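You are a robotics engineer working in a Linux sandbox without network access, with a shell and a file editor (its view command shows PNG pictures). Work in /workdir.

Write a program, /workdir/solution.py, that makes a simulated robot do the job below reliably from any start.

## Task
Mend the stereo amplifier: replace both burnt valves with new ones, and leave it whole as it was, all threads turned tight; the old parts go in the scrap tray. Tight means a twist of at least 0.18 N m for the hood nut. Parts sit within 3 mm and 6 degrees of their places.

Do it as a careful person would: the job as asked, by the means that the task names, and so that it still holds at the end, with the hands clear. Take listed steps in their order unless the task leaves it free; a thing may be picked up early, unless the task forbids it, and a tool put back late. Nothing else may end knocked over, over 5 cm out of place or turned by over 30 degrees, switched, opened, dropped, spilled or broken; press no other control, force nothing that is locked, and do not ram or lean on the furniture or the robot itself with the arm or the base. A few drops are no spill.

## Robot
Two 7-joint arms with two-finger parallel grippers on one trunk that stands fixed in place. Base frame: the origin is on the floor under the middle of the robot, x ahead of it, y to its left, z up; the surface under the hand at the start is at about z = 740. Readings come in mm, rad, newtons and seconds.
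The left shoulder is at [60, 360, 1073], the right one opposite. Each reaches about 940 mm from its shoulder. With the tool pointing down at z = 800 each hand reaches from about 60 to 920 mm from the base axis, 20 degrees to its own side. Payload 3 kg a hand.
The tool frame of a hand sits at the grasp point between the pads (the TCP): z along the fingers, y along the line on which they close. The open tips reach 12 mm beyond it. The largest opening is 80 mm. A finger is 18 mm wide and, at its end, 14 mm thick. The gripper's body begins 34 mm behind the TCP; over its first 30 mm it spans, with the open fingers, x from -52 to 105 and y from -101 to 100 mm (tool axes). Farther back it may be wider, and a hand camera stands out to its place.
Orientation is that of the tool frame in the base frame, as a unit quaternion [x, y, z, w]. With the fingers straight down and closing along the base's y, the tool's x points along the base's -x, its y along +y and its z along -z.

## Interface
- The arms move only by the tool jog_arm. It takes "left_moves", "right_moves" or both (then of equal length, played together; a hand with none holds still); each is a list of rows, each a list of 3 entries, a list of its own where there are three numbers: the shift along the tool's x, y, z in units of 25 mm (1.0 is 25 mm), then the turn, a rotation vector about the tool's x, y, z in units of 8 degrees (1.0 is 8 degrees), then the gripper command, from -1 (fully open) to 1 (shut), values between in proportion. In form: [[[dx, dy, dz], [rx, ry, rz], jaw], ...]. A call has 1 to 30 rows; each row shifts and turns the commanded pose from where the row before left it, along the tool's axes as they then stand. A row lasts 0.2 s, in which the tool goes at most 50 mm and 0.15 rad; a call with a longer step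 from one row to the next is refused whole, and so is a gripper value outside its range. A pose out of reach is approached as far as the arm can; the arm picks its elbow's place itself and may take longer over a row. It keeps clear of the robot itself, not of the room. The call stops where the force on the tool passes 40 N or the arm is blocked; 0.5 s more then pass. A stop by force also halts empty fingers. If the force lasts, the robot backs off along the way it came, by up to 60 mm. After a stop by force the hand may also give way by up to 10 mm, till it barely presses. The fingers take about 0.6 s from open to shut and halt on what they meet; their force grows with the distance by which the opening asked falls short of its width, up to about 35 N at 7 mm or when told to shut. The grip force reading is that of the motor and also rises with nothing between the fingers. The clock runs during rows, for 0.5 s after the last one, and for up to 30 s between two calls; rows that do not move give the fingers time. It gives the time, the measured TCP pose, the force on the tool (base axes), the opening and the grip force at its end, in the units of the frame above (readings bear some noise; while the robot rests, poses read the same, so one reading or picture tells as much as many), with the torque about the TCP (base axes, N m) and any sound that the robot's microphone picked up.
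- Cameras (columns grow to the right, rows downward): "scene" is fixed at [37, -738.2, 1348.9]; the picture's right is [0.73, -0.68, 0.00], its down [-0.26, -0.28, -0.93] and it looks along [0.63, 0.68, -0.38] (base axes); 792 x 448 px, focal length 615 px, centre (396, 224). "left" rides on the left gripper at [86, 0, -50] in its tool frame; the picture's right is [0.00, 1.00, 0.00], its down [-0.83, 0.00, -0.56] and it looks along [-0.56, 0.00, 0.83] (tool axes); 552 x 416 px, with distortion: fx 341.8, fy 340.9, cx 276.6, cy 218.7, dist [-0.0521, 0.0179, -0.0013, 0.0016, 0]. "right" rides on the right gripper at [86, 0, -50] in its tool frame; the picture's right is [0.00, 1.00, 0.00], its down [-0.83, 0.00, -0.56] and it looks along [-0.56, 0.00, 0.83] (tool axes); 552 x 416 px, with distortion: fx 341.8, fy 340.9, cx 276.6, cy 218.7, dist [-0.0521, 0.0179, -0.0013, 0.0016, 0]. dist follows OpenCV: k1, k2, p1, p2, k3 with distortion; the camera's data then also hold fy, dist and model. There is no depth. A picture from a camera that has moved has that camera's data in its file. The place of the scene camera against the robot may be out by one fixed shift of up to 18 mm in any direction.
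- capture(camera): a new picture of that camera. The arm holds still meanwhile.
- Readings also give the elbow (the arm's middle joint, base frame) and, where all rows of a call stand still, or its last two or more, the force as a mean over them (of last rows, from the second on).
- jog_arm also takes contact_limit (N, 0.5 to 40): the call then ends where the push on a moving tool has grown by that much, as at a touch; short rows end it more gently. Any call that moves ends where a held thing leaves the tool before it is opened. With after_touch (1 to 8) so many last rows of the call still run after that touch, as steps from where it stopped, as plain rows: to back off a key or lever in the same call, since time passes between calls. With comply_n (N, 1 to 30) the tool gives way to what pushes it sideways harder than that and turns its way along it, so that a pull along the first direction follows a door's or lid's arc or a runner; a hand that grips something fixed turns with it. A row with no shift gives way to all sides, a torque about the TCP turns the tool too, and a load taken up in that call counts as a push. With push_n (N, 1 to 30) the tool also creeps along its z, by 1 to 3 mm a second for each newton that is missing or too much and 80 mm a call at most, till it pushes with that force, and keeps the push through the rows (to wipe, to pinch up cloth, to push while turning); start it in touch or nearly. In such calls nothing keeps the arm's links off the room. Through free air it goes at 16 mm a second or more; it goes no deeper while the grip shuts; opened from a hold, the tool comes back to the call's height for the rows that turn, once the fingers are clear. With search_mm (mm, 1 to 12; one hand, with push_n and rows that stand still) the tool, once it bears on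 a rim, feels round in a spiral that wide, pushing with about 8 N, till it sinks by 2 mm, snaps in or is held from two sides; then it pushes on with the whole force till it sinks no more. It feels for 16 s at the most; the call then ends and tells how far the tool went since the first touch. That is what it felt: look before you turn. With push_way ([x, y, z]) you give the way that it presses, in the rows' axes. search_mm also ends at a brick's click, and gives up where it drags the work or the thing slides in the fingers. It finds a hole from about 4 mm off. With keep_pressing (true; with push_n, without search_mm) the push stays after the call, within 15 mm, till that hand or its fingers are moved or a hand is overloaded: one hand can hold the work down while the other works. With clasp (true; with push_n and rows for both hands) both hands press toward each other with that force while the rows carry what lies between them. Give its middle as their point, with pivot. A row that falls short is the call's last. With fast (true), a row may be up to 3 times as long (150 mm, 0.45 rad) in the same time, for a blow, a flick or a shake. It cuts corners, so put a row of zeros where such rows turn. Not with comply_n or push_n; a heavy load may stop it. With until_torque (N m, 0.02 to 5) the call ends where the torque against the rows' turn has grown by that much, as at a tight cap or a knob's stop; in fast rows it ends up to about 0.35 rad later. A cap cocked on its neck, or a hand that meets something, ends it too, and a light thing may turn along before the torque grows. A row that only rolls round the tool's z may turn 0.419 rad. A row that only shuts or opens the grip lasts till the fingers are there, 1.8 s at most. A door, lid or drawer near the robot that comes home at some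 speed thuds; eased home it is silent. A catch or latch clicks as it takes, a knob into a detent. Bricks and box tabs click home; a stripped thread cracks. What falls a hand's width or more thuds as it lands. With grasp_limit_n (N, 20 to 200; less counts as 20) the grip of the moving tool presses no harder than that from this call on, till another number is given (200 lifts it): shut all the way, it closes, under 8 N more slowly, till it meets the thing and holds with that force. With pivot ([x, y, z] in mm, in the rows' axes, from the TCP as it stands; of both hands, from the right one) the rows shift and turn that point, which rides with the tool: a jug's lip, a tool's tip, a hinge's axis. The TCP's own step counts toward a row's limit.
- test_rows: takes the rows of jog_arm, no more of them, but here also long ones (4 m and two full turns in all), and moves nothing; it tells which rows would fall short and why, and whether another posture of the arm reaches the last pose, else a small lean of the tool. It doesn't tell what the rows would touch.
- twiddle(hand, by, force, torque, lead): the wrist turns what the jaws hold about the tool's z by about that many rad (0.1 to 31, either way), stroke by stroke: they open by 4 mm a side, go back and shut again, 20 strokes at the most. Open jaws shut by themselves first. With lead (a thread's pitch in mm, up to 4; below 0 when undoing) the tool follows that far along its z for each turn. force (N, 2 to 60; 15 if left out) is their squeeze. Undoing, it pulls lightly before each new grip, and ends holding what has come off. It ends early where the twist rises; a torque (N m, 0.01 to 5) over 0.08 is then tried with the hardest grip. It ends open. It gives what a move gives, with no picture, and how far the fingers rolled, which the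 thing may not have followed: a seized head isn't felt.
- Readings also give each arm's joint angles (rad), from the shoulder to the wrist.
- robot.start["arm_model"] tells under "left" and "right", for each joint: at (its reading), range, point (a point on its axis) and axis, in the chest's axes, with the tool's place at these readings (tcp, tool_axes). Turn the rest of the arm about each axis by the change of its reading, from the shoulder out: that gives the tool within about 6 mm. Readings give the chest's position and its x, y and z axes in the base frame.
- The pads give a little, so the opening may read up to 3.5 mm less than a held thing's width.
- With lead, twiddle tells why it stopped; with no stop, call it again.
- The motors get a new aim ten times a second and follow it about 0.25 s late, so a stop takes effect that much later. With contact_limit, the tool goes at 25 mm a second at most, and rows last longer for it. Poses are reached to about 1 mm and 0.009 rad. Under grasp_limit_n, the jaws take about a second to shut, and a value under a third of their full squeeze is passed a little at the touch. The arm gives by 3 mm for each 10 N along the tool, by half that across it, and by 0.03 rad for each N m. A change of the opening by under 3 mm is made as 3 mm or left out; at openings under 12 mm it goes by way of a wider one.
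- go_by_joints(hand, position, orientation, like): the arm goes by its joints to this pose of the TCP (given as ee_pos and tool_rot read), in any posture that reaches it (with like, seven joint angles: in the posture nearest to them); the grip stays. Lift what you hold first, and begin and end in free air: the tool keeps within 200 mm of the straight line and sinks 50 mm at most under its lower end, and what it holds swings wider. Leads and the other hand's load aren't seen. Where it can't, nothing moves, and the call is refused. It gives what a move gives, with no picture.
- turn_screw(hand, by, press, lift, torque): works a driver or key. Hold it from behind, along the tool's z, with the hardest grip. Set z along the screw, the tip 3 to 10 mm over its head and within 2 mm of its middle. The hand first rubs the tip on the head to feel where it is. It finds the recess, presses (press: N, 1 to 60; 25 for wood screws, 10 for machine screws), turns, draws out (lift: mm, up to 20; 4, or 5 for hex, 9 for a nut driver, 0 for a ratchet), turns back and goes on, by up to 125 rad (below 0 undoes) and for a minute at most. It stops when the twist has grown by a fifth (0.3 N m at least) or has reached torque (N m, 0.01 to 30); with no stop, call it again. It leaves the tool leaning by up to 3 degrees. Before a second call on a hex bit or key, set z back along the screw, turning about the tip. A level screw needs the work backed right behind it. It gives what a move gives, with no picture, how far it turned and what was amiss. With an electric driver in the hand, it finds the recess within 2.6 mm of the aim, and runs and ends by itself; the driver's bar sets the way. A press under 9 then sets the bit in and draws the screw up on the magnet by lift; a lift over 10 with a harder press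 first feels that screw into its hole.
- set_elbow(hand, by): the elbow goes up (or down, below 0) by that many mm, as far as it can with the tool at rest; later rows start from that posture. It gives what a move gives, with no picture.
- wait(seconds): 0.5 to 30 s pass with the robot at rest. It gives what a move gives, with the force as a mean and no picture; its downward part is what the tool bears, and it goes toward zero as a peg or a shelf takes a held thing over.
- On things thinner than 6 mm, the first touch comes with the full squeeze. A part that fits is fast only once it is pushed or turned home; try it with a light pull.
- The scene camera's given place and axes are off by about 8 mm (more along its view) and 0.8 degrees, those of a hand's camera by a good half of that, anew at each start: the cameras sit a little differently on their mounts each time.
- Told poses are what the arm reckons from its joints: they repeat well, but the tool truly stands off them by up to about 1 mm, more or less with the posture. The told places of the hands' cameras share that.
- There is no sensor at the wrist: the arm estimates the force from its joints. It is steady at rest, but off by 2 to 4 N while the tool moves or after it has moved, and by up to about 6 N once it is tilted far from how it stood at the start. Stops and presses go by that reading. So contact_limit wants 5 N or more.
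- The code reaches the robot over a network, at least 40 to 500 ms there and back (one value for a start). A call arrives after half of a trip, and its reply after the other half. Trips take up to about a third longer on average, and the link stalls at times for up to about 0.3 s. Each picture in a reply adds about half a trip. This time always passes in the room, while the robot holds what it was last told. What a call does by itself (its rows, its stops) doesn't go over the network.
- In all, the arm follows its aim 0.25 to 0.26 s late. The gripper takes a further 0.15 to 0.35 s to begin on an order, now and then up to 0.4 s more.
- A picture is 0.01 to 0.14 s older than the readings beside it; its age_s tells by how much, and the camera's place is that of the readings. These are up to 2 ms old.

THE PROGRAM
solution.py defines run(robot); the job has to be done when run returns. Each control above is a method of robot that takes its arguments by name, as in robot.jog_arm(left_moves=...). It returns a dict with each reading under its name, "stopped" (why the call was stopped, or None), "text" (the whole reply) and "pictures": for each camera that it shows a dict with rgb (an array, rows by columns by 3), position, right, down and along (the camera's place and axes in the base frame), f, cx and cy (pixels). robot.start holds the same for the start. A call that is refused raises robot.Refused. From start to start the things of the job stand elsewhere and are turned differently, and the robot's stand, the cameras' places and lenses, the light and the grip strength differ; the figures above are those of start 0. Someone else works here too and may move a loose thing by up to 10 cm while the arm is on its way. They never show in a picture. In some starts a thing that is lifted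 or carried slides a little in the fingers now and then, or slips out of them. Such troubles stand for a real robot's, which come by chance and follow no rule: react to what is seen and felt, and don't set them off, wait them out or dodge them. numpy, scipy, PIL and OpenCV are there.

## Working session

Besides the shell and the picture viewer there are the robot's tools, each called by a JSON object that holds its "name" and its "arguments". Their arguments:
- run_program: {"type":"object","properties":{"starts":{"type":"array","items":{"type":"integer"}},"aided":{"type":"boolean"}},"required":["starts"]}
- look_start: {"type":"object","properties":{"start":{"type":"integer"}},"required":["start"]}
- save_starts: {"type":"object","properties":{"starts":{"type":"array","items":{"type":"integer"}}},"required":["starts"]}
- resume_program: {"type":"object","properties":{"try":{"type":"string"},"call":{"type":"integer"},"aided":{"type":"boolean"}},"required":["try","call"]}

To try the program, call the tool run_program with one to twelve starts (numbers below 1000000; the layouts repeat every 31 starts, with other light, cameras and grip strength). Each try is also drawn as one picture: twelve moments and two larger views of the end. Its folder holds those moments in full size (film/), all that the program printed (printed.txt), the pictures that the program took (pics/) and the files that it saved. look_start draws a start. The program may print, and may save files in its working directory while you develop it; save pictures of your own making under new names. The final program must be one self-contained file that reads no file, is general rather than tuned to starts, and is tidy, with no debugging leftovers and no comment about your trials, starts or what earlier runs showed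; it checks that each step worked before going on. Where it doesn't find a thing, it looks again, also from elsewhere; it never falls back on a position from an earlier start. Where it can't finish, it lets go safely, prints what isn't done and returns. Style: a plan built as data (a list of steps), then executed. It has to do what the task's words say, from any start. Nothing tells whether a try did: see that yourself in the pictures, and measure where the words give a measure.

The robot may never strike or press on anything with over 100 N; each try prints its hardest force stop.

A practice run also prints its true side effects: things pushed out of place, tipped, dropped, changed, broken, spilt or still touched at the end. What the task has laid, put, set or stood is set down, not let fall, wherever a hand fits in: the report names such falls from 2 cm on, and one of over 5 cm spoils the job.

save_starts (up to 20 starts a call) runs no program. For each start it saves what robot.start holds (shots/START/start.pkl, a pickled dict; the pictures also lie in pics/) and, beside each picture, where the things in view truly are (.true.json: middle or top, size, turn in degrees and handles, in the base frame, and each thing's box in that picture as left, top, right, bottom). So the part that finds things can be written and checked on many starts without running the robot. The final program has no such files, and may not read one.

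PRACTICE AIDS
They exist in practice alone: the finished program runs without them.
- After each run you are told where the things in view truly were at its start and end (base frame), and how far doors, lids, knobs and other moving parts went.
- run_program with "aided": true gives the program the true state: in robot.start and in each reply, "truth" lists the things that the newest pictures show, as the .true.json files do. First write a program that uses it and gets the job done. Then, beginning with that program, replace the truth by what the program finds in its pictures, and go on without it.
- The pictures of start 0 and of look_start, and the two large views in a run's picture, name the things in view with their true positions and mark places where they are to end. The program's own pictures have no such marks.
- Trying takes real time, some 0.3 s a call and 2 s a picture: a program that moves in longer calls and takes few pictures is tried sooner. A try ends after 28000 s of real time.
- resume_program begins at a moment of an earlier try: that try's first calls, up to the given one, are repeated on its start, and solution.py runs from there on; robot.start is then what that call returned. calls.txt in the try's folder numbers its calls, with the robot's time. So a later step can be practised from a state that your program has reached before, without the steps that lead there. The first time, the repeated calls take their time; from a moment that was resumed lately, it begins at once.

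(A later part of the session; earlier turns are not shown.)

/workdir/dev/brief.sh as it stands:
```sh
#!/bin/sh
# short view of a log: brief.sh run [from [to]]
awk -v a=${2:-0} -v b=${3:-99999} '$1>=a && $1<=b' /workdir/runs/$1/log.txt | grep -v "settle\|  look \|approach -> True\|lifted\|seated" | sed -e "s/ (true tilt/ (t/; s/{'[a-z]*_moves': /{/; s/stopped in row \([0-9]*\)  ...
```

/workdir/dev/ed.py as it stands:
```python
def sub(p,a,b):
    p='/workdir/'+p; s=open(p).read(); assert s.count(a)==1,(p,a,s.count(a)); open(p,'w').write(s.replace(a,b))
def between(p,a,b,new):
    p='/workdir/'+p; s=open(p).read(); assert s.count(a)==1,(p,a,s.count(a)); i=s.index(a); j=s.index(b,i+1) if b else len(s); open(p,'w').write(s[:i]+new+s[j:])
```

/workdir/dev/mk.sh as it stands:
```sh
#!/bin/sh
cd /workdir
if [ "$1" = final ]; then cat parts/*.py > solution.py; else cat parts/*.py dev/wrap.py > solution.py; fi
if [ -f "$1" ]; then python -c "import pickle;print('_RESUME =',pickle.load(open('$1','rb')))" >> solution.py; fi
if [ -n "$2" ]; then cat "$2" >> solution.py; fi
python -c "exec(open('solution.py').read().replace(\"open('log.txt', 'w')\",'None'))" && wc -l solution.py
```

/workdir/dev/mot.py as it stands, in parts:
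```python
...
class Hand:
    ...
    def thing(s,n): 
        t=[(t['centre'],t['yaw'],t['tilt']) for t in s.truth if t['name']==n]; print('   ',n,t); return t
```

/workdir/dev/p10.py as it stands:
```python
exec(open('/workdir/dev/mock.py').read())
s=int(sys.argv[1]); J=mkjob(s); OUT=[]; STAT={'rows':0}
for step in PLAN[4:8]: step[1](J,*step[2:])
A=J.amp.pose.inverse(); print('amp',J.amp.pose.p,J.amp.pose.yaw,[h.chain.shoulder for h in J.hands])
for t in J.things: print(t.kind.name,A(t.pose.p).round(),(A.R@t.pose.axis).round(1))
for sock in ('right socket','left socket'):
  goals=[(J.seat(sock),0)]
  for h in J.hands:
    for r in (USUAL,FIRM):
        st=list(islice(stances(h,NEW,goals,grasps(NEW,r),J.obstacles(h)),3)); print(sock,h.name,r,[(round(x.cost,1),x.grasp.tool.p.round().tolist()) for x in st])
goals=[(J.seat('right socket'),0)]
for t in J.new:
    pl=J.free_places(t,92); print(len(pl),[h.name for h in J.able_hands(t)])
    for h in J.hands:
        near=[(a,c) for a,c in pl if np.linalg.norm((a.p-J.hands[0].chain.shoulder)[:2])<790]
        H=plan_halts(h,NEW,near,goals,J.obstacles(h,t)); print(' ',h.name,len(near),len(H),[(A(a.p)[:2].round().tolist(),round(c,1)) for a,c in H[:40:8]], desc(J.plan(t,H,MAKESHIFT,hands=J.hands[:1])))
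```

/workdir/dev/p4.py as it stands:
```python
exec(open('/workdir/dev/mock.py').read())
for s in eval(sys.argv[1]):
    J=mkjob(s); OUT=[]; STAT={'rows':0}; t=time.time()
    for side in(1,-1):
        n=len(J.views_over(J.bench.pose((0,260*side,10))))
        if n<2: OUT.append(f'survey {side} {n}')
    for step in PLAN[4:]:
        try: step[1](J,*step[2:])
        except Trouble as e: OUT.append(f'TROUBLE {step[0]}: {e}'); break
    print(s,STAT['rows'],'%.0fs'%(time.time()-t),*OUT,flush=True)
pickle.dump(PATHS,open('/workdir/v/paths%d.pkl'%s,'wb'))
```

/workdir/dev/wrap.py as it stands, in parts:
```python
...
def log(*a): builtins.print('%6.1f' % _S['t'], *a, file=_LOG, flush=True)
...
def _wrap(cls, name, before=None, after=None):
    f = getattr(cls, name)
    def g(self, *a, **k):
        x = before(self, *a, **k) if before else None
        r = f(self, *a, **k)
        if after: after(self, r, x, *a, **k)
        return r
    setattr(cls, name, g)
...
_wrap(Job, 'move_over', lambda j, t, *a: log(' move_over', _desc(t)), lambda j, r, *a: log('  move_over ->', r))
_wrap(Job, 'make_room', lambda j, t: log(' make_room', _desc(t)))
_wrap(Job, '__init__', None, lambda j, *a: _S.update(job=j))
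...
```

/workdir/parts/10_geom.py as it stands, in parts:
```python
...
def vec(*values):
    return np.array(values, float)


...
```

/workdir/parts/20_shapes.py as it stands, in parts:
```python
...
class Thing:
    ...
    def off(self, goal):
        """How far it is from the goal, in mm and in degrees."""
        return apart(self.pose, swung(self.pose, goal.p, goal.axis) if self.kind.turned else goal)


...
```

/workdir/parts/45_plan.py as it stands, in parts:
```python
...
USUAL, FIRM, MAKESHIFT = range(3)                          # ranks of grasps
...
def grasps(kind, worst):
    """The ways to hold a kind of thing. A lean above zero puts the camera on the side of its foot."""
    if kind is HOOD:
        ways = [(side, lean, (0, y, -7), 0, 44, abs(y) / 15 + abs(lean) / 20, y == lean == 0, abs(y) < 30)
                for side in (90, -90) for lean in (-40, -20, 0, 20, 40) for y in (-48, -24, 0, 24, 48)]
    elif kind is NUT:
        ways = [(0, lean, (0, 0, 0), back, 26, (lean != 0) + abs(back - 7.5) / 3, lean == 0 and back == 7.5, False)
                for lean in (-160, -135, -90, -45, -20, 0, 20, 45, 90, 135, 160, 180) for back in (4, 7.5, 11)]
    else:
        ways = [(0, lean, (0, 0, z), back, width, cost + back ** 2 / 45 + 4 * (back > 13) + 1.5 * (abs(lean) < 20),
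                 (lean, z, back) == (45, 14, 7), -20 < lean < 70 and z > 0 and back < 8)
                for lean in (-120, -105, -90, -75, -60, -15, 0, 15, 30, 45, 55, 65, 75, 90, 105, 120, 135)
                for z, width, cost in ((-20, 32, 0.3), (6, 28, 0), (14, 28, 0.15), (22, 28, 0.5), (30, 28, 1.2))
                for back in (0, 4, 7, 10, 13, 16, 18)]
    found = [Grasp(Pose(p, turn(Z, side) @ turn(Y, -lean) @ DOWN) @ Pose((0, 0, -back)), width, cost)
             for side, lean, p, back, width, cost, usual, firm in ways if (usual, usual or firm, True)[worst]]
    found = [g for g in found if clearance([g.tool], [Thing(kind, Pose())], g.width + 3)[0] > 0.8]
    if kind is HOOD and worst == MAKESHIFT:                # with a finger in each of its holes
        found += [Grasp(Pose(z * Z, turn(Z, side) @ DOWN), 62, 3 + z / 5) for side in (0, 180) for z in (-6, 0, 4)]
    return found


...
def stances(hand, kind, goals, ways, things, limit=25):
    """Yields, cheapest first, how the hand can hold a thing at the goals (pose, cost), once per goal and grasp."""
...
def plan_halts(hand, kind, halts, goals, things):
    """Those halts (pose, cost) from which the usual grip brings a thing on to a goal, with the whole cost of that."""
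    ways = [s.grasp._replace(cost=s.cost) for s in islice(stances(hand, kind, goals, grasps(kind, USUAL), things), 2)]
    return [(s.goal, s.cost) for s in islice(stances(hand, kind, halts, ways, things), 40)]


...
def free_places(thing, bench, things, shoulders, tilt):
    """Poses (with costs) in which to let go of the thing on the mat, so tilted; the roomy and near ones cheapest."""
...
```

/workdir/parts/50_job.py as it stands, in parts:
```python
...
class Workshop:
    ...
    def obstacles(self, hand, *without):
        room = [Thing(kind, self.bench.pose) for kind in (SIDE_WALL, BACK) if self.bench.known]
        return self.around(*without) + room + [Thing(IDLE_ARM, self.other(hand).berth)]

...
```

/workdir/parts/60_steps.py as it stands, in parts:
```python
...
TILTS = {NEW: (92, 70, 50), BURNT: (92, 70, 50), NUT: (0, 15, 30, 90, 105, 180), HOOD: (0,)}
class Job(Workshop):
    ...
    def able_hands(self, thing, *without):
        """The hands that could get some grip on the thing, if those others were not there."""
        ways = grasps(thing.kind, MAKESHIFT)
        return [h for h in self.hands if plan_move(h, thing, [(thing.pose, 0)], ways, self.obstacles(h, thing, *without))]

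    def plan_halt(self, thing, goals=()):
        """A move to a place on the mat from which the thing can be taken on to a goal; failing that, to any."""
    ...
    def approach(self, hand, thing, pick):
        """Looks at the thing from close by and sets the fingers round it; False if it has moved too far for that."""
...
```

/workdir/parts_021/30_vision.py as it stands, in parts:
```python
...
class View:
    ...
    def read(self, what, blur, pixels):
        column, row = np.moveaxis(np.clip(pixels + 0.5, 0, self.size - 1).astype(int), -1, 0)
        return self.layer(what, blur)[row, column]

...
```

```bash
cd /workdir && cat > /tmp/e.py <<'EOF'
exec(open('/workdir/dev/ed.py').read())
between('parts/60_steps.py','    def plan_halt(self','    def approach(','''    def plan_halt(self, thing, goals=()):
        """A move to a place on the mat from which the thing can be taken on to a goal; failing that, to any."""
        hands, tilts = self.able_hands(thing), TILTS[thing.kind]
        if not hands:
            return None
        places = self.free_places(thing, tilts[0])
        for rank in (USUAL, FIRM) if goals else ():
            plans = []
            for hand in hands:
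                near = [(a, cost) for a, cost in places if np.linalg.norm((a.p - hand.chain.shoulder)[:2]) < 790]
                halts = [halt for h in self.hands
                         for halt in plan_halts(h, thing.kind, near, goals, rank, self.obstacles(h, thing))]
                plans.append(self.plan(thing, halts, MAKESHIFT, hands=[hand]))
            if any(plans):
                return min(filter(None, plans), key=lambda plan: plan.cost)
        for tilt in tilts:
            elsewhere = [(a, cost) for a, cost in self.free_places(thing, tilt) if max(thing.off(a) / vec(120, 60)) > 1]
            plan = self.plan(thing, elsewhere, MAKESHIFT, hands=hands)
            if plan:
                return plan._replace(cost=plan.cost + 20)
        return None

''')
between('parts/45_plan.py','def plan_halts(','def at_rest','''def plan_halts(hand, kind, halts, goals, rank, things):
    """Those halts (pose, cost) from which a grasp of that rank brings a thing on to a goal, with the whole cost."""
    ways = [s.grasp._replace(cost=s.cost) for s in islice(stances(hand, kind, goals, grasps(kind, rank), things), 10)]
    return [(s.goal, s.cost) for s in islice(stances(hand, kind, halts, ways, things), 40)]


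''')
EOF
python /tmp/e.py; dev/mk.sh runs/026_start98/state262.pkl; export OMP_NUM_THREADS=1; (python dev/p4.py 'range(0,16)' > /tmp/m1.txt 2>&1 &  python dev/p4.py 'range(16,31)' > /tmp/m2.txt 2>&1 &)
```

```text
1785 solution.py
```

{"name": "resume_program", "arguments": {"try": "026_start98", "call": 262, "aided": true}}

```text
start 98: the program ran to its end; ended at 880 s after 67 calls; force stops 0; side effects: none; picture: runs/027_start98/film.png
truly, at the start (base frame, mm): valve hood middle [604.0, 52.0, 862.0], turned -90.0 degrees; new valve middle [591.0, 392.0, 763.0], turned 51.0 degrees; new valve middle [672.0, 264.0, 763.0], turned -35.0 degrees; hood nut middle [604.0, 52.0, 881.0], turned -90.0 degrees; burnt valve middle [604.0, 94.0, 834.0], turned -90.0 degrees; burnt valve middle [604.0, 10.0, 834.0], turned -90.0 degrees; scrap top [629.0, -228.0, 752.0], turned -90.0 degrees; valve holder middle [619.0, 312.0, 758.0], turned -90.0 degrees; scrap tray middle [629.0, -228.0, 765.0], turned -90.0 degrees; stereo amplifier middle [632.0, 52.0, 817.0], turned -90.0 degrees
truly, at the end (base frame, mm): valve hood middle [729.0, -232.0, 758.0], turned -88.0 degrees; new valve middle [604.0, 94.0, 834.0], turned 55.0 degrees; new valve middle [604.0, 10.0, 834.0], turned -49.0 degrees; hood nut middle [780.0, -123.0, 756.0], turned -122.0 degrees; burnt valve middle [636.0, -204.0, 768.0], turned -86.0 degrees; burnt valve middle [632.0, -254.0, 768.0], turned 79.0 degrees; scrap top [629.0, -228.0, 752.0], turned -90.0 degrees
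truly, parts that move: teal mailer right front ear turns from 90 (shut) to 0 (open) degrees: -0 at the start, -0 to -0 on the way, -0 at the end; teal mailer front wall turns from 90 (shut) to 0 (open) degrees: 0 at the start, 0 to 0 on the way, 0 at the end
[817] While trying to put the hood back on: the fingers did not close on the hood.
[880] Not done: put the hood back on; screw the hood nut on tight; take the hands clear.
robot 880 s, real 1133 s, cpu 13 s, 329 calls, 46 looks
```

```bash
cd /workdir; W=200 dev/brief.sh 027_start98 | grep -v test_rows | head -30; ls runs/027_start98/*.jpg; cat /tmp/m1.txt /tmp/m2.txt | sed 's/ t[0-9.]* z\[[0-9]*\] max [0-9]* mean [0-9]*//g; s/ t[0-9.]*//g; s/bur:[^ ]* >[^]]*][0-9.]* //g' | cut -c1-330
```

```text
 0.0 STEP put the hood back on #262
 0.0 approach right hood [ 778.4 -269.3 758.2] tilt 0.1 yaw 0.4 ERR [-0.6 -0.3 0.2] (t 0 yaw -90.0) lean 0 cost 0.8 [ 0. 0. -7.]
 784.8 NOT SEEN hood [ 778.4 -269.3 758.2] tilt 0.1 yaw 0.4 ERR [ 49.4 -35.3 0.2] (t 0 yaw -88.0) moved 0.0 mm 0.0 deg
 784.8 approach -> False
 784.8 FIND hood [ 778.4 -269.3 758.2] tilt 0.1 yaw 0.4 ERR [ 49.4 -35.3 0.2] (t 0 yaw -88.0)
 794.9 sight 1.17 hood [ 727.7 -234.3 757.9] tilt 0.6 yaw 2.3 ERR [-1.3 -0.3 -0.1] (t 0 yaw -88.0)
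 794.9 seen hood [ 727.7 -234.3 757.9] tilt 0.6 yaw 2.3 ERR [-1.3 -0.3 -0.1] (t 0 yaw -88.0) 
 794.9 move_over hood [ 727.7 -234.3 757.9] tilt 0.6 yaw 2.3 ERR [-1.3 -0.3 -0.1] (t 0 yaw -88.0)
 794.9 approach right hood [ 727.7 -234.3 757.9] tilt 0.6 yaw 2.3 ERR [-1.3 -0.3 -0.1] (t 0 yaw -88.0) lean 0 cost 2.8 [-0. -0. -6.]
 807.5 seen hood [ 727.9 -234.3 758.3] tilt 0.8 yaw 2.3 ERR [-1.1 -0.3 0.3] (t 0 yaw -88.0) moved 0.5 mm 0.5 deg
 812.3 #284 jog_arm {10, 'contact_limit': 8} [ 728.5 -232.9 761.1] F [0. 1.1 0.4] w 70.9 | None | 
 817.0 PRINT While trying to put the hood back on: the fingers did not close on the hood.
 817.0 move_over hood [ 727.9 -234.3 758.3] tilt 0.8 yaw 2.3 ERR [-1.1 -0.3 0.3] (t 0 yaw -88.0)
 817.0 approach right hood [ 727.9 -234.3 758.3] tilt 0.8 yaw 2.3 ERR [-1.1 -0.3 0.3] (t 0 yaw -88.0) lean 0 cost 2.3 [-0. -0. -6.]
 821.6 seen hood [ 728. -234. 758.4] tilt 0.8 yaw 2.4 ERR [-1. -0. 0.4] (t 0 yaw -88.0) moved 0.3 mm 0.1 deg
 826.5 #294 jog_arm {10, 'contact_limit': 8} [ 729.1 -232.8 763.4] F [ 0.1 0.7 -1.5] w 71.0 | None | 
 831.3 PRINT While trying to put the hood back on: the fingers did not close on the hood.
 831.3 move_over hood [ 728. -234. 758.4] tilt 0.8 yaw 2.4 ERR [-1. -1. 0.4] (t 0 yaw -88.0)
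 831.3 approach right hood [ 728. -234. 758.4] tilt 0.8 yaw 2.4 ERR [-1. -1. 0.4] (t 0 yaw -88.0) lean 0 cost 2.3 [-0. -0. -6.]
 836.0 seen hood [ 727.8 -233.3 758.2] tilt 0.8 yaw 2.4 ERR [-1.2 -0.3 0.2] (t 0 yaw -88.0) moved 0.8 mm 0.0 deg
 840.8 #304 jog_arm {10, 'contact_limit': 8} [ 728.9 -232.3 763. ] F [-0.8 2.1 -0.3] w 71.0 | None | 
 846.0 PRINT While trying to put the hood back on: the fingers did not close on the hood.
 846.0 move_over hood [ 727.8 -233.3 758.2] tilt 0.8 yaw 2.4 ERR [-1.2 -0.3 0.2] (t 0 yaw -88.0)
 846.0 approach right hood [ 727.8 -233.3 758.2] tilt 0.8 yaw 2.4 ERR [-1.2 -0.3 0.2] (t 0 yaw -88.0) lean 0 cost 2.4 [-0. -0. -6.]
 850.6 seen hood [ 727.8 -233.2 758.2] tilt 0.7 yaw 2.4 ERR [-1.2 -0.2 0.2] (t 0 yaw -88.0) moved 0.1 mm 0.0 deg
 855.4 #314 jog_arm {10, 'contact_limit': 8} [ 728.5 -232.4 762.7] F [-0.3 0.5 -0.6] w 71.0 | None | 
 860.1 PRINT While trying to put the hood back on: the fingers did not close on the hood.
 860.1 move_over hood [ 727.8 -233.2 758.2] tilt 0.7 yaw 2.4 ERR [-1.2 -1.2 0.2] (t 0 yaw -88.0)
 860.1 approach right hood [ 727.8 -233.2 758.2] tilt 0.7 yaw 2.4 ERR [-1.2 -1.2 0.2] (t 0 yaw -88.0) lean 0 cost 2.4 [-0. -0. -6.]
 864.6 seen hood [ 727.7 -232.7 758.4] tilt 0.8 yaw 2.4 ERR [-1.3 -0.7 0.4] (t 0 yaw -88.0) moved 0.6 mm 0.1 deg
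runs/027_start98/a039.jpg
runs/027_start98/a040.jpg
runs/027_start98/a041.jpg
runs/027_start98/a042.jpg
runs/027_start98/a043.jpg
runs/027_start98/a044.jpg
runs/027_start98/a045.jpg
runs/027_start98/a046.jpg
0 1102 70s nut:l0/0.1 >[-65, 192]1.7 hoo:l0/1.3 >[-65, 368]3.9 new:l-90/0.9 >[-65, -160]8.1 new:r55/2.0 new:l90/1.8 >[-65, 272]6.6 new:l45/1.9 hoo:l0/0.9 nut:l0/0.1
1 927 78s nut:r0/0.1 >[-65, 192]1.9 hoo:r0/1.3 >[-65, 304]4.8 new:r45/3.6 new:l75/0.5 >[95, 368]3.2 new:l45/1.2 hoo:l0/1.0 nut:l0/0.1
2 1133 66s nut:r0/0.1 >[159, -192]0.7 hoo:r0/1.3 >[175, -336]3.1 new:l-105/0.4 >[-65, 368]3.3 new:r45/1.2 NOROUTE room 0 at 1/21 dq [0.88 0.45 2.79 0.79 2.24 1.27 1.09] wound 0.63 new:l-90/7.1 >[127, 224]9.6 new:l45/1.1 hoo:r0/0.9 nut:r0/0.1
3 1122 74s nut:r0/0.1 >[143, -288]1.1 hoo:r0/1.3 >[175, -368]4.2 new:l-105/0.4 >[-65, 352]3.6 new:r45/1.4 NOROUTE room 0 at 1/19 dq [0.81 0.74 2.79 0.68 2.18 2.39 0.77] wound 0.59 new:l75/6.2 >[-65, 368]8.8 new:l45/1.0 hoo:r0/0.9 nut:r0/0.1
4 933 75s nut:r0/0.1 >[143, -192]0.9 hoo:r0/1.3 >[159, -320]3.8 new:r55/1.9 new:l90/5.0 >[127, 368]7.7 new:l45/1.2 hoo:r0/0.9 nut:r0/0.1
5 1114 58s nut:r0/0.1 >[143, -368]1.2 hoo:r0/1.3 >[143, -256]4.0 new:l-105/0.8 >[-65, 192]4.5 new:r45/0.9 new:l90/0.4 >[-49, 368]2.8 new:l45/1.0 hoo:r0/0.9 nut:r0/0.1
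6 903 60s nut:r0/0.1 >[-65, -176]1.9 hoo:l0/1.3 >[95, 368]3.9 new:r55/2.1 new:l45/2.2 hoo:l0/0.9 nut:l0/0.7
7 1089 87s nut:r0/0.1 >[-65, -176]1.9 hoo:l0/1.3 >[95, 368]3.9 new:l-105/0.4 >[-65, 368]3.0 new:r45/1.3 new:l90/0.4 >[-65, 368]3.0 new:l45/1.0 hoo:l0/0.9 nut:l0/0.7
8 1003 77s nut:r0/0.1 >[-65, -176]1.8 hoo:l0/1.3 >[-65, 368]5.7 new:l30/0.5 new:l-90/4.1 >[-65, 224]7.4 new:l45/1.4 hoo:l0/0.9 nut:l0/0.7
9 982 68s nut:r0/0.1 >[-65, -176]1.8 hoo:l0/1.3 >[-65, 368]4.7 new:r45/2.0 new:l-90/0.4 >[-65, 192]4.2 new:l45/1.4 hoo:l0/0.9 nut:l0/0.7
10 929 65s nut:r0/0.1 >[-65, -176]1.8 hoo:l0/1.3 >[95, 368]5.5 new:r45/2.4 new:l55/2.1 hoo:l0/0.9 nut:r0/0.1
11 1003 67s nut:r0/0.1 >[-65, 192]1.9 hoo:l0/1.3 >[95, 368]4.0 new:r45/2.3 new:l-90/0.4 >[-65, 352]3.3 new:l45/1.0 hoo:l0/0.9 nut:l0/0.1
12 1135 61s nut:r0/0.1 >[-65, -176]1.8 hoo:l0/1.3 >[-65, 368]4.0 new:l-105/1.4 >[-65, 192]5.9 new:r45/0.9 new:l90/4.6 >[95, 368]7.3 new:l45/1.3 hoo:l0/1.1 nut:l0/0.1
13 1027 56s nut:r0/0.1 >[159, -192]0.7 hoo:r0/1.3 >[175, -336]3.1 NOROUTE room 0 at 14/17 dq [0.23 0.35 2.84 0.56 2.13 1.38 0.81] wound 0.55 new:r55/2.4 NOROUTE room 100 at 0/22 dq [0.24 0.15 0.26 0.17 0.93 0.28 0.65] wound 0.84 new:r-90/0.3 >[-65, 368]3.1 NOROUTE room 0 at 11/16 dq [0.2  0.26 2.94 0.86 2.39 1.7  0.67] wound 0.4
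14 1027 50s nut:r0/0.1 >[143, -368]1.2 hoo:r0/1.3 >[143, -256]4.0 new:r55/1.2 NOROUTE room 0 at 1/19 dq [0.35 0.35 0.35 0.86 0.76 1.61 0.65] wound 0.68 new:l90/0.4 >[111, 224]2.9 new:l45/1.2 hoo:r0/0.9 nut:r0/0.1
15 1086 82s nut:r0/0.1 >[-65, -176]1.9 hoo:r0/1.3 >[159, -256]4.8 new:l105/0.5 >[-65, 368]3.4 new:r45/1.3 new:l-90/0.3 >[-49, 368]3.1 new:l45/1.0 hoo:r0/0.9 nut:r0/0.2
16 1031 65s nut:r0/0.1 >[175, -176]0.7 hoo:r0/1.3 >[175, -320]3.1 new:l45/0.6 new:r-90/3.6 >[127, 208]6.4 new:l45/1.1 hoo:r0/0.9 nut:r0/0.1
17 1116 65s nut:r0/0.1 >[-65, -176]1.8 hoo:l0/1.3 >[31, 368]4.6 new:l-90/0.4 >[-65, 176]4.2 new:r45/0.9 new:l-75/3.9 >[-65, 224]7.2 new:l45/1.4 hoo:l0/0.9 nut:l0/0.1
18 1042 71s nut:r0/0.1 >[175, -176]0.9 hoo:r0/1.3 >[175, -320]3.3 new:r90/0.4 >[-65, 368]3.2 new:r45/0.7 new:r-105/4.3 >[-65, 352]7.2 cal left 2 new:l45/0.8 NOROUTE room 0 at 14/17 dq [0.29 0.38 3.12 0.14 3.12 1.26 0.79] wound 0.18 hoo:r0/1.1 nut:r0/0.3
19 1061 79s nut:r0/0.1 >[143, -240]1.0 hoo:r0/1.3 >[159, -368]3.7 new:l-90/0.4 >[-17, 368]3.5 new:r45/1.2 new:l75/0.8 >[-65, 368]3.2 new:l45/1.0 hoo:r0/0.9 nut:r0/0.1
20 1163 83s nut:r0/0.2 >[-65, -176]1.8 hoo:l0/1.4 >[-65, 368]4.7 new:l-90/1.2 >[-65, 192]5.3 new:r45/1.0 new:l-90/6.6 >[-65, 224]9.9 new:l45/1.4 hoo:l0/0.9 nut:r0/0.1
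21 966 70s nut:r0/0.1 >[-65, -176]1.9 hoo:l0/1.3 >[95, 368]3.8 new:r55/3.0 new:l105/1.2 >[-65, 352]4.4 new:l45/1.6 hoo:l0/0.9 nut:l0/0.7
22 1088 65s nut:r0/0.1 >[-65, 192]1.6 hoo:l0/1.3 >[-65, 368]4.1 new:l-105/0.4 >[-65, 272]7.9 new:r55/2.5 new:l90/0.3 >[95, 368]3.4 new:l45/1.2 hoo:l0/1.1 nut:l0/0.2
23 976 49s nut:r0/0.1 >[-65, -176]1.9 hoo:l0/1.3 >[95, 368]3.8 new:r45/1.0 new:l90/3.1 >[-65, 368]6.0 new:l45/1.0 hoo:l0/0.9 nut:l0/0.1
24 1115 185s nut:r0/0.1 >[-65, -176]1.8 hoo:l0/1.3 >[-65, 240]4.6 new:l-90/0.4 >[15, 368]0.7 new:l-90/0.4 >[-17, 368]1.3 new:l-90/0.4 >[-17, 368]0.7 new:l-90/0.4 >[-17, 368]1.2 new:l-90/0.4 >[-17, 368]0.7 new:l-90/0.4 >[-17, 368]1.2 new:l-90/0.4 >[-17, 368]0.7 new:l-90/0.4 >[-17, 368]1.2 TROUBLE plug a new valve intohe right soc
25 1068 85s nut:r0/0.1 >[-65, -176]1.8 hoo:l0/1.3 >[-65, 224]5.2 new:r65/13.7 >[-65, -368]19.1 new:r45/0.8 new:l-105/0.4 >[-65, 368]3.9 new:l45/1.6 hoo:l0/0.9 nut:l0/0.7
26 1032 65s nut:l0/0.1 >[-65, 224]2.3 hoo:l0/1.3 >[79, 368]6.6 new:l90/2.7 >[-65, 176]8.0 new:r55/0.8 new:l55/2.0 hoo:l0/0.9 nut:l0/0.1
27 1009 52s nut:r0/0.1 >[159, -192]0.7 hoo:r0/1.3 >[175, -336]3.1 new:l45/1.6 new:l-120/1.0 >[175, 224]4.4 new:l45/1.2 hoo:r0/0.9 nut:r0/0.1
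28 989 62s nut:r0/0.1 >[143, -240]1.0 hoo:r0/1.3 >[159, -368]3.7 new:r55/3.2 new:l-90/0.4 >[111, 224]3.0 new:l45/1.2 hoo:r0/0.9 nut:r0/0.1
29 997 46s nut:r0/0.1 >[143, -368]1.2 hoo:r0/1.3 >[143, -256]4.0 new:r45/1.4 new:l90/0.4 >[79, 368]2.7 new:l45/1.1 hoo:r0/0.9 nut:r0/0.1
30 1035 88s nut:r0/0.1 >[-65, 192]1.5 hoo:r0/1.3 >[-65, 304]4.7 new:l-90/0.4 >[127, 368]6.7 new:l45/0.9 new:l90/0.3 >[111, 368]5.2 new:l45/1.2 hoo:r0/0.9 nut:r0/0.1
```

```bash
cd /workdir && sed -n '283,290p' runs/027_start98/calls.txt | cut -c1-260; grep -n "^ *28[3-8]" runs/027_start98/calls.txt | cut -c1-260; OMP_NUM_THREADS=1 python dev/p10.py 24
```

```text
283 809.5 s jog_arm
284 812.3 s jog_arm
285 814.1 s jog_arm
286 815.2 s jog_arm
287 817.0 s jog_arm
288 818.7 s test_rows
289 819.5 s jog_arm
290 820.4 s jog_arm
283:283 809.5 s jog_arm
284:284 812.3 s jog_arm
285:285 814.1 s jog_arm
286:286 815.2 s jog_arm
287:287 817.0 s jog_arm
288:288 818.7 s test_rows
amp [704.  52. 748.] 0.0 [array([  60.1,  360.1, 1072.9]), array([  60.1, -359.9, 1072.9])]
amplifier [0. 0. 0.] [0. 0. 1.]
bench [55.  0.  0.] [0. 0. 1.]
tray [  25. -280.    0.] [0. 0. 1.]
holder [ 15. 260.   0.] [0. 0. 1.]
nut [-65. 192.   8.] [0. 0. 1.]
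hood [-65. 368.  21.] [0. 0. 1.]
burnt valve [  15. -244.   20.] [ 1. -0.  0.]
burnt valve [  21. -316.   20.] [ 1. -0.  0.]
new valve [ 33. 378.  15.] [ 0.7  0.7 -0. ]
new valve [ 66. 196.  15.] [-0.3  1.  -0. ]
right socket left 0 []
right socket left 1 [(np.float64(1.1), [-2.0, 0.0, 9.0]), (np.float64(1.2), [0.0, 0.0, 14.0]), (np.float64(1.2), [-2.0, 0.0, 17.0])]
right socket right 0 [(np.float64(1.6), [-5.0, 0.0, 19.0])]
right socket right 1 [(np.float64(0.3), [0.0, 0.0, 14.0]), (np.float64(0.5), [-2.0, 0.0, 9.0]), (np.float64(0.5), [0.0, 0.0, 14.0])]
left socket left 0 [(np.float64(1.8), [-5.0, 0.0, 19.0])]
left socket left 1 [(np.float64(0.3), [0.0, 0.0, 14.0]), (np.float64(0.6), [-2.0, 0.0, 9.0]), (np.float64(0.7), [0.0, 0.0, 22.0])]
left socket right 0 [(np.float64(5.5), [-5.0, 0.0, 19.0])]
left socket right 1 [(np.float64(0.9), [-2.0, 0.0, 9.0]), (np.float64(1.0), [0.0, 0.0, 14.0]), (np.float64(1.0), [-2.0, 0.0, 17.0])]
2390 ['left']Traceback (most recent call last):
  File "/workdir/dev/p10.py", line 16, in <module>
    H=plan_halts(h,NEW,near,goals,J.obstacles(h,t)); print(' ',h.name,len(near),len(H),[(A(a.p)[:2].round().tolist(),round(c,1)) for a,c in H[:40:8]], desc(J.plan(t,H,MAKESHIFT,hands=J.hands[:1])))
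TypeError: plan_halts() missing 1 required positional argument: 'things'
```

View /workdir/runs/027_start98/a042.jpg

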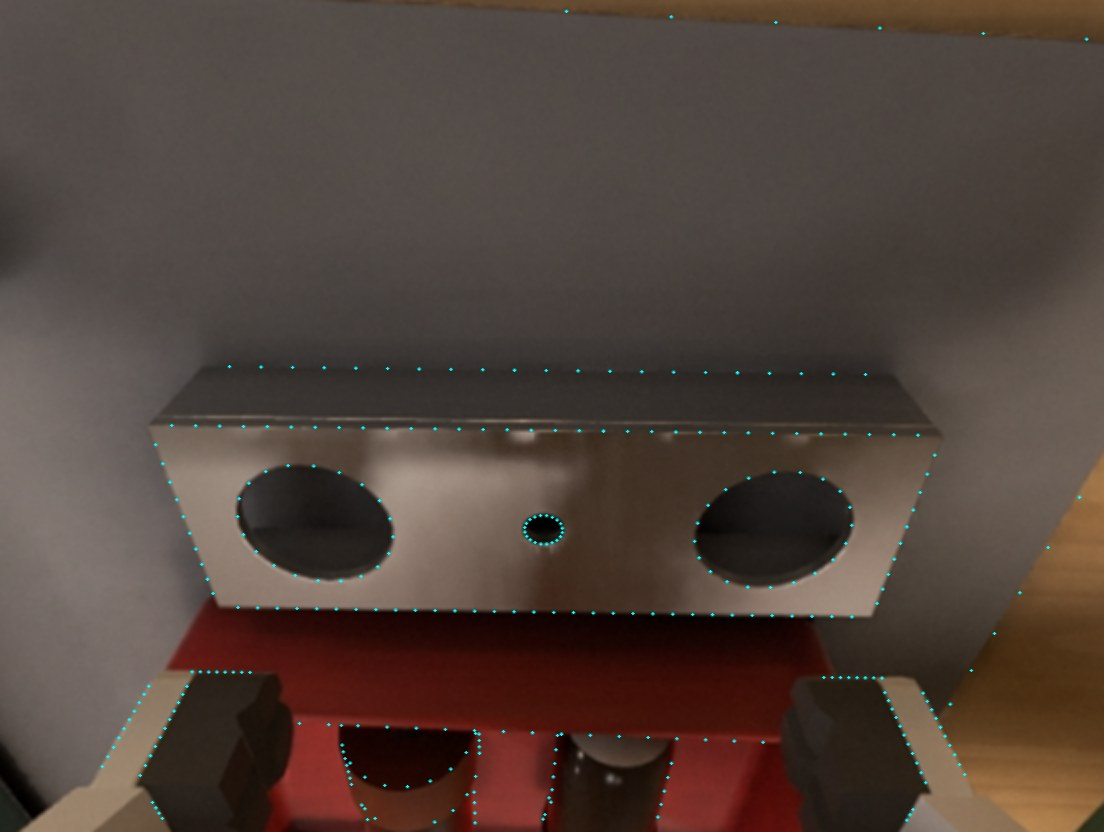

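```bash
cd /workdir && cat > /tmp/e.py <<'EOF'
exec(open('/workdir/dev/ed.py').read())
sub('parts/45_plan.py','DOWN), 62, 3','DOWN), 58, 3')
sub('dev/wrap.py',"_wrap(Job, 'make_room'","_wrap(Hand, 'grip', None, lambda h, r, x, o: o == 0 and log('  shut on', h.width))\n_wrap(Job, 'make_room'")
EOF
python /tmp/e.py; dev/mk.sh runs/026_start98/state262.pkl
```

```text
1786 solution.py
```

{"name": "resume_program", "arguments": {"try": "026_start98", "call": 262, "aided": true}}

```text
start 98: the program ran to its end; ended at 1080 s after 98 calls; force stops 0; side effects: none; picture: runs/028_start98/film.png
truly, at the start (base frame, mm): valve hood middle [604.0, 52.0, 862.0], turned -90.0 degrees; new valve middle [591.0, 392.0, 763.0], turned 51.0 degrees; new valve middle [672.0, 264.0, 763.0], turned -35.0 degrees; hood nut middle [604.0, 52.0, 881.0], turned -90.0 degrees; burnt valve middle [604.0, 94.0, 834.0], turned -90.0 degrees; burnt valve middle [604.0, 10.0, 834.0], turned -90.0 degrees; scrap top [629.0, -228.0, 752.0], turned -90.0 degrees; valve holder middle [619.0, 312.0, 758.0], turned -90.0 degrees; scrap tray middle [629.0, -228.0, 765.0], turned -90.0 degrees; stereo amplifier middle [632.0, 52.0, 817.0], turned -90.0 degrees
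truly, at the end (base frame, mm): valve hood middle [603.0, 51.0, 862.0], turned -90.0 degrees; new valve middle [603.0, 94.0, 834.0], turned 55.0 degrees; new valve middle [604.0, 10.0, 834.0], turned -49.0 degrees; hood nut middle [604.0, 52.0, 881.0], turned -143.0 degrees; burnt valve middle [636.0, -204.0, 768.0], turned -86.0 degrees; burnt valve middle [632.0, -254.0, 768.0], turned 79.0 degrees; scrap top [629.0, -228.0, 752.0], turned -90.0 degrees
truly, parts that move: teal mailer right front ear turns from 90 (shut) to 0 (open) degrees: -0 at the start, -0 to -0 on the way, -0 at the end; teal mailer front wall turns from 90 (shut) to 0 (open) degrees: 0 at the start, 0 to 0 on the way, 0 at the end
[1080] The amplifier is mended.
robot 1080 s, real 534 s, cpu 13 s, 360 calls, 52 looks
```

```bash
cd /workdir; W=170 dev/brief.sh 028_start98 805 900 | grep -v test_rows | head -32; sed -i 's/plan_halts(h,NEW,near,goals,J/plan_halts(h,NEW,near,goals,FIRM,J/' dev/p10.py;  OMP_NUM_THREADS=1 python dev/p10.py 24 | tail -6
```

```text
 808.1 seen hood [ 727.7 -234.6 758.4] tilt 0.7 yaw 2.2 ERR [-1.3 -0.6 0.4] (t 0 yaw -88.0) moved 0.6 mm 0.5 deg
 813.0 #284 jog_arm {10, 'contact_limit': 8} [ 728.2 -233.3 761.5] F [ 0.5 2. -2.8] w 70.9 | None | 
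 814.8 shut on 55.1
 816.5 hover right [ 762.4 -252.7 768.8] cost 6.1
 819.2 seen hood [ 762.3 -252.5 803.5] tilt 1.4 yaw -0.1 ERR [-1.7 -0.5 -0.5] (t 1 yaw -90.0) moved 0.4 mm 1.1 deg
 820.7 hover -> [-0.4 0. -1.2] 1.0 deg
 824.9 #294 jog_arm {12, 'contact_limit': 5} [ 763.4 -251.7 761.7] F [-0.6 1.1 -0.9] w 55.1 | @12 TOUCH
 825.7 release hood [ 763.4 -252.8 759.1] tilt 0.2 yaw -0.1 ERR [-1.6 -0.8 0.1] (t 0 yaw -90.0) w 55.1
 829.9 seen hood [ 763.8 -252.7 758.6] tilt 0.3 yaw -0.2 ERR [-1.2 -0.7 0.6] (t 0 yaw -90.0) moved 0.7 mm 0.5 deg
 829.9 move_over -> True
 829.9 approach right hood [ 763.8 -252.7 758.6] tilt 0.3 yaw -0.2 ERR [-1.2 -0.7 0.6] (t 0 yaw -90.0) lean 0 cost 0.7 [ 0. 0. -7.]
 836.2 seen hood [ 764. -252.7 758.5] tilt 0.2 yaw -0.1 ERR [-1. -0.7 0.5] (t 0 yaw -90.0) moved 0.2 mm 0.2 deg
 841.0 #306 jog_arm {10, 'contact_limit': 8} [ 765.5 -252.4 761.9] F [-0.7 1.2 -0.1] w 66.1 | None | 
 842.9 shut on 43.9
 844.6 hover right [602.9 52. 873.6] cost 2.1
 851.7 seen hood [603.2 51.1 886.2] tilt 0.2 yaw 0.3 ERR [-0.8 -0.9 0.2] (t 0 yaw -90.0) moved 0.4 mm 0.2 deg
 851.7 seen amplifier [631.2 51.6 816.8] tilt 0.0 yaw -0.1 ERR [-0.8 -0.4 -0.2] (t 0 yaw -90.0) moved 0.9 mm 0.4 deg
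 853.4 hover -> [ 0.3 -0.3 0. ] 0.5 deg
 856.1 #315 jog_arm {9, 'contact_limit': 5} [603. 51.5 866.7] F [ 0.4 -0.5 -1.9] w 43.8 | @9 TOUCH
 856.1 release hood [602.5 51.1 862.7] tilt 0.2 yaw 0.3 ERR [-0.5 0.1 -0.3] (t 1 yaw -90.0) w 43.8
 860.3 seen hood [602.4 51.1 862.5] tilt 0.5 yaw 0.3 ERR [-0.6 0.1 0.5] (t 0 yaw -90.0) moved 0.3 mm 0.4 deg
 860.3 STEP screw the hood nut on tight #319
 860.3 approach right nut [ 778.8 -124.3 757.1] tilt 0.0 dir -85 lean 0 cost 0.0 [0. 0. 7.5]
 867.3 seen nut [ 779. -124.3 756.9] tilt 0.0 dir -85 ERR [-1. -1.3 0.9] (t 0 yaw -122.0) moved 0.3 mm 0.0 deg
 872.2 #326 jog_arm {10, 'contact_limit': 8} [ 779.1 -122.4 764.3] F [0.6 1.9 0.3] w 47.8 | None | 
 873.5 shut on 24.4
 875.1 hover right [603.2 51.7 886.8] cost 0.0
 881.1 seen nut [602.3 50. 911.1] tilt 0.5 dir -66 ERR [-0.7 -1. 1.1] (t 1 yaw -121.0) moved 0.4 mm 0.5 deg
 881.1 seen amplifier [630.6 50.9 817.1] tilt 0.0 yaw 0.0 ERR [-1.4 -1.1 0.1] (t 0 yaw -90.0) moved 1.0 mm 0.1 deg
 882.8 hover -> [-0.6 0. 0.7] 0.4 deg
 885.2 #335 jog_arm {9, 'contact_limit': 5} [603.3 52.4 901.5] F [ 1.2 0.7 -1.5] w 24.4 | @9 TOUCH
 890.1 #336 jog_arm {5, 'push_n': 8, 'search_mm': 3} [603.8 52.4 895.2] F [-0.3 0.5 -2.5] w 24.4 | @5 it sank and bears again, or is held from two sides | 
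2390 ['left']
  left 753 0 [] none
  right 753 1 [([-65.0, -160.0], np.float64(8.3))] l 9.3 (pick 0.9) lean -90 z 22 back 4 side -0 q567 [ 0.   0.8 -2.6] [-0.1  0.7  0.2]
2492 ['left']
  left 837 0 [] none
  right 837 1 [([-65.0, -160.0], np.float64(7.9))] l 11.1 (pick 1.4) lean -90 z -20 back 7 side -0 q567 [ 0.   0.8 -1.1] [-0.4  1.   0.4]
```

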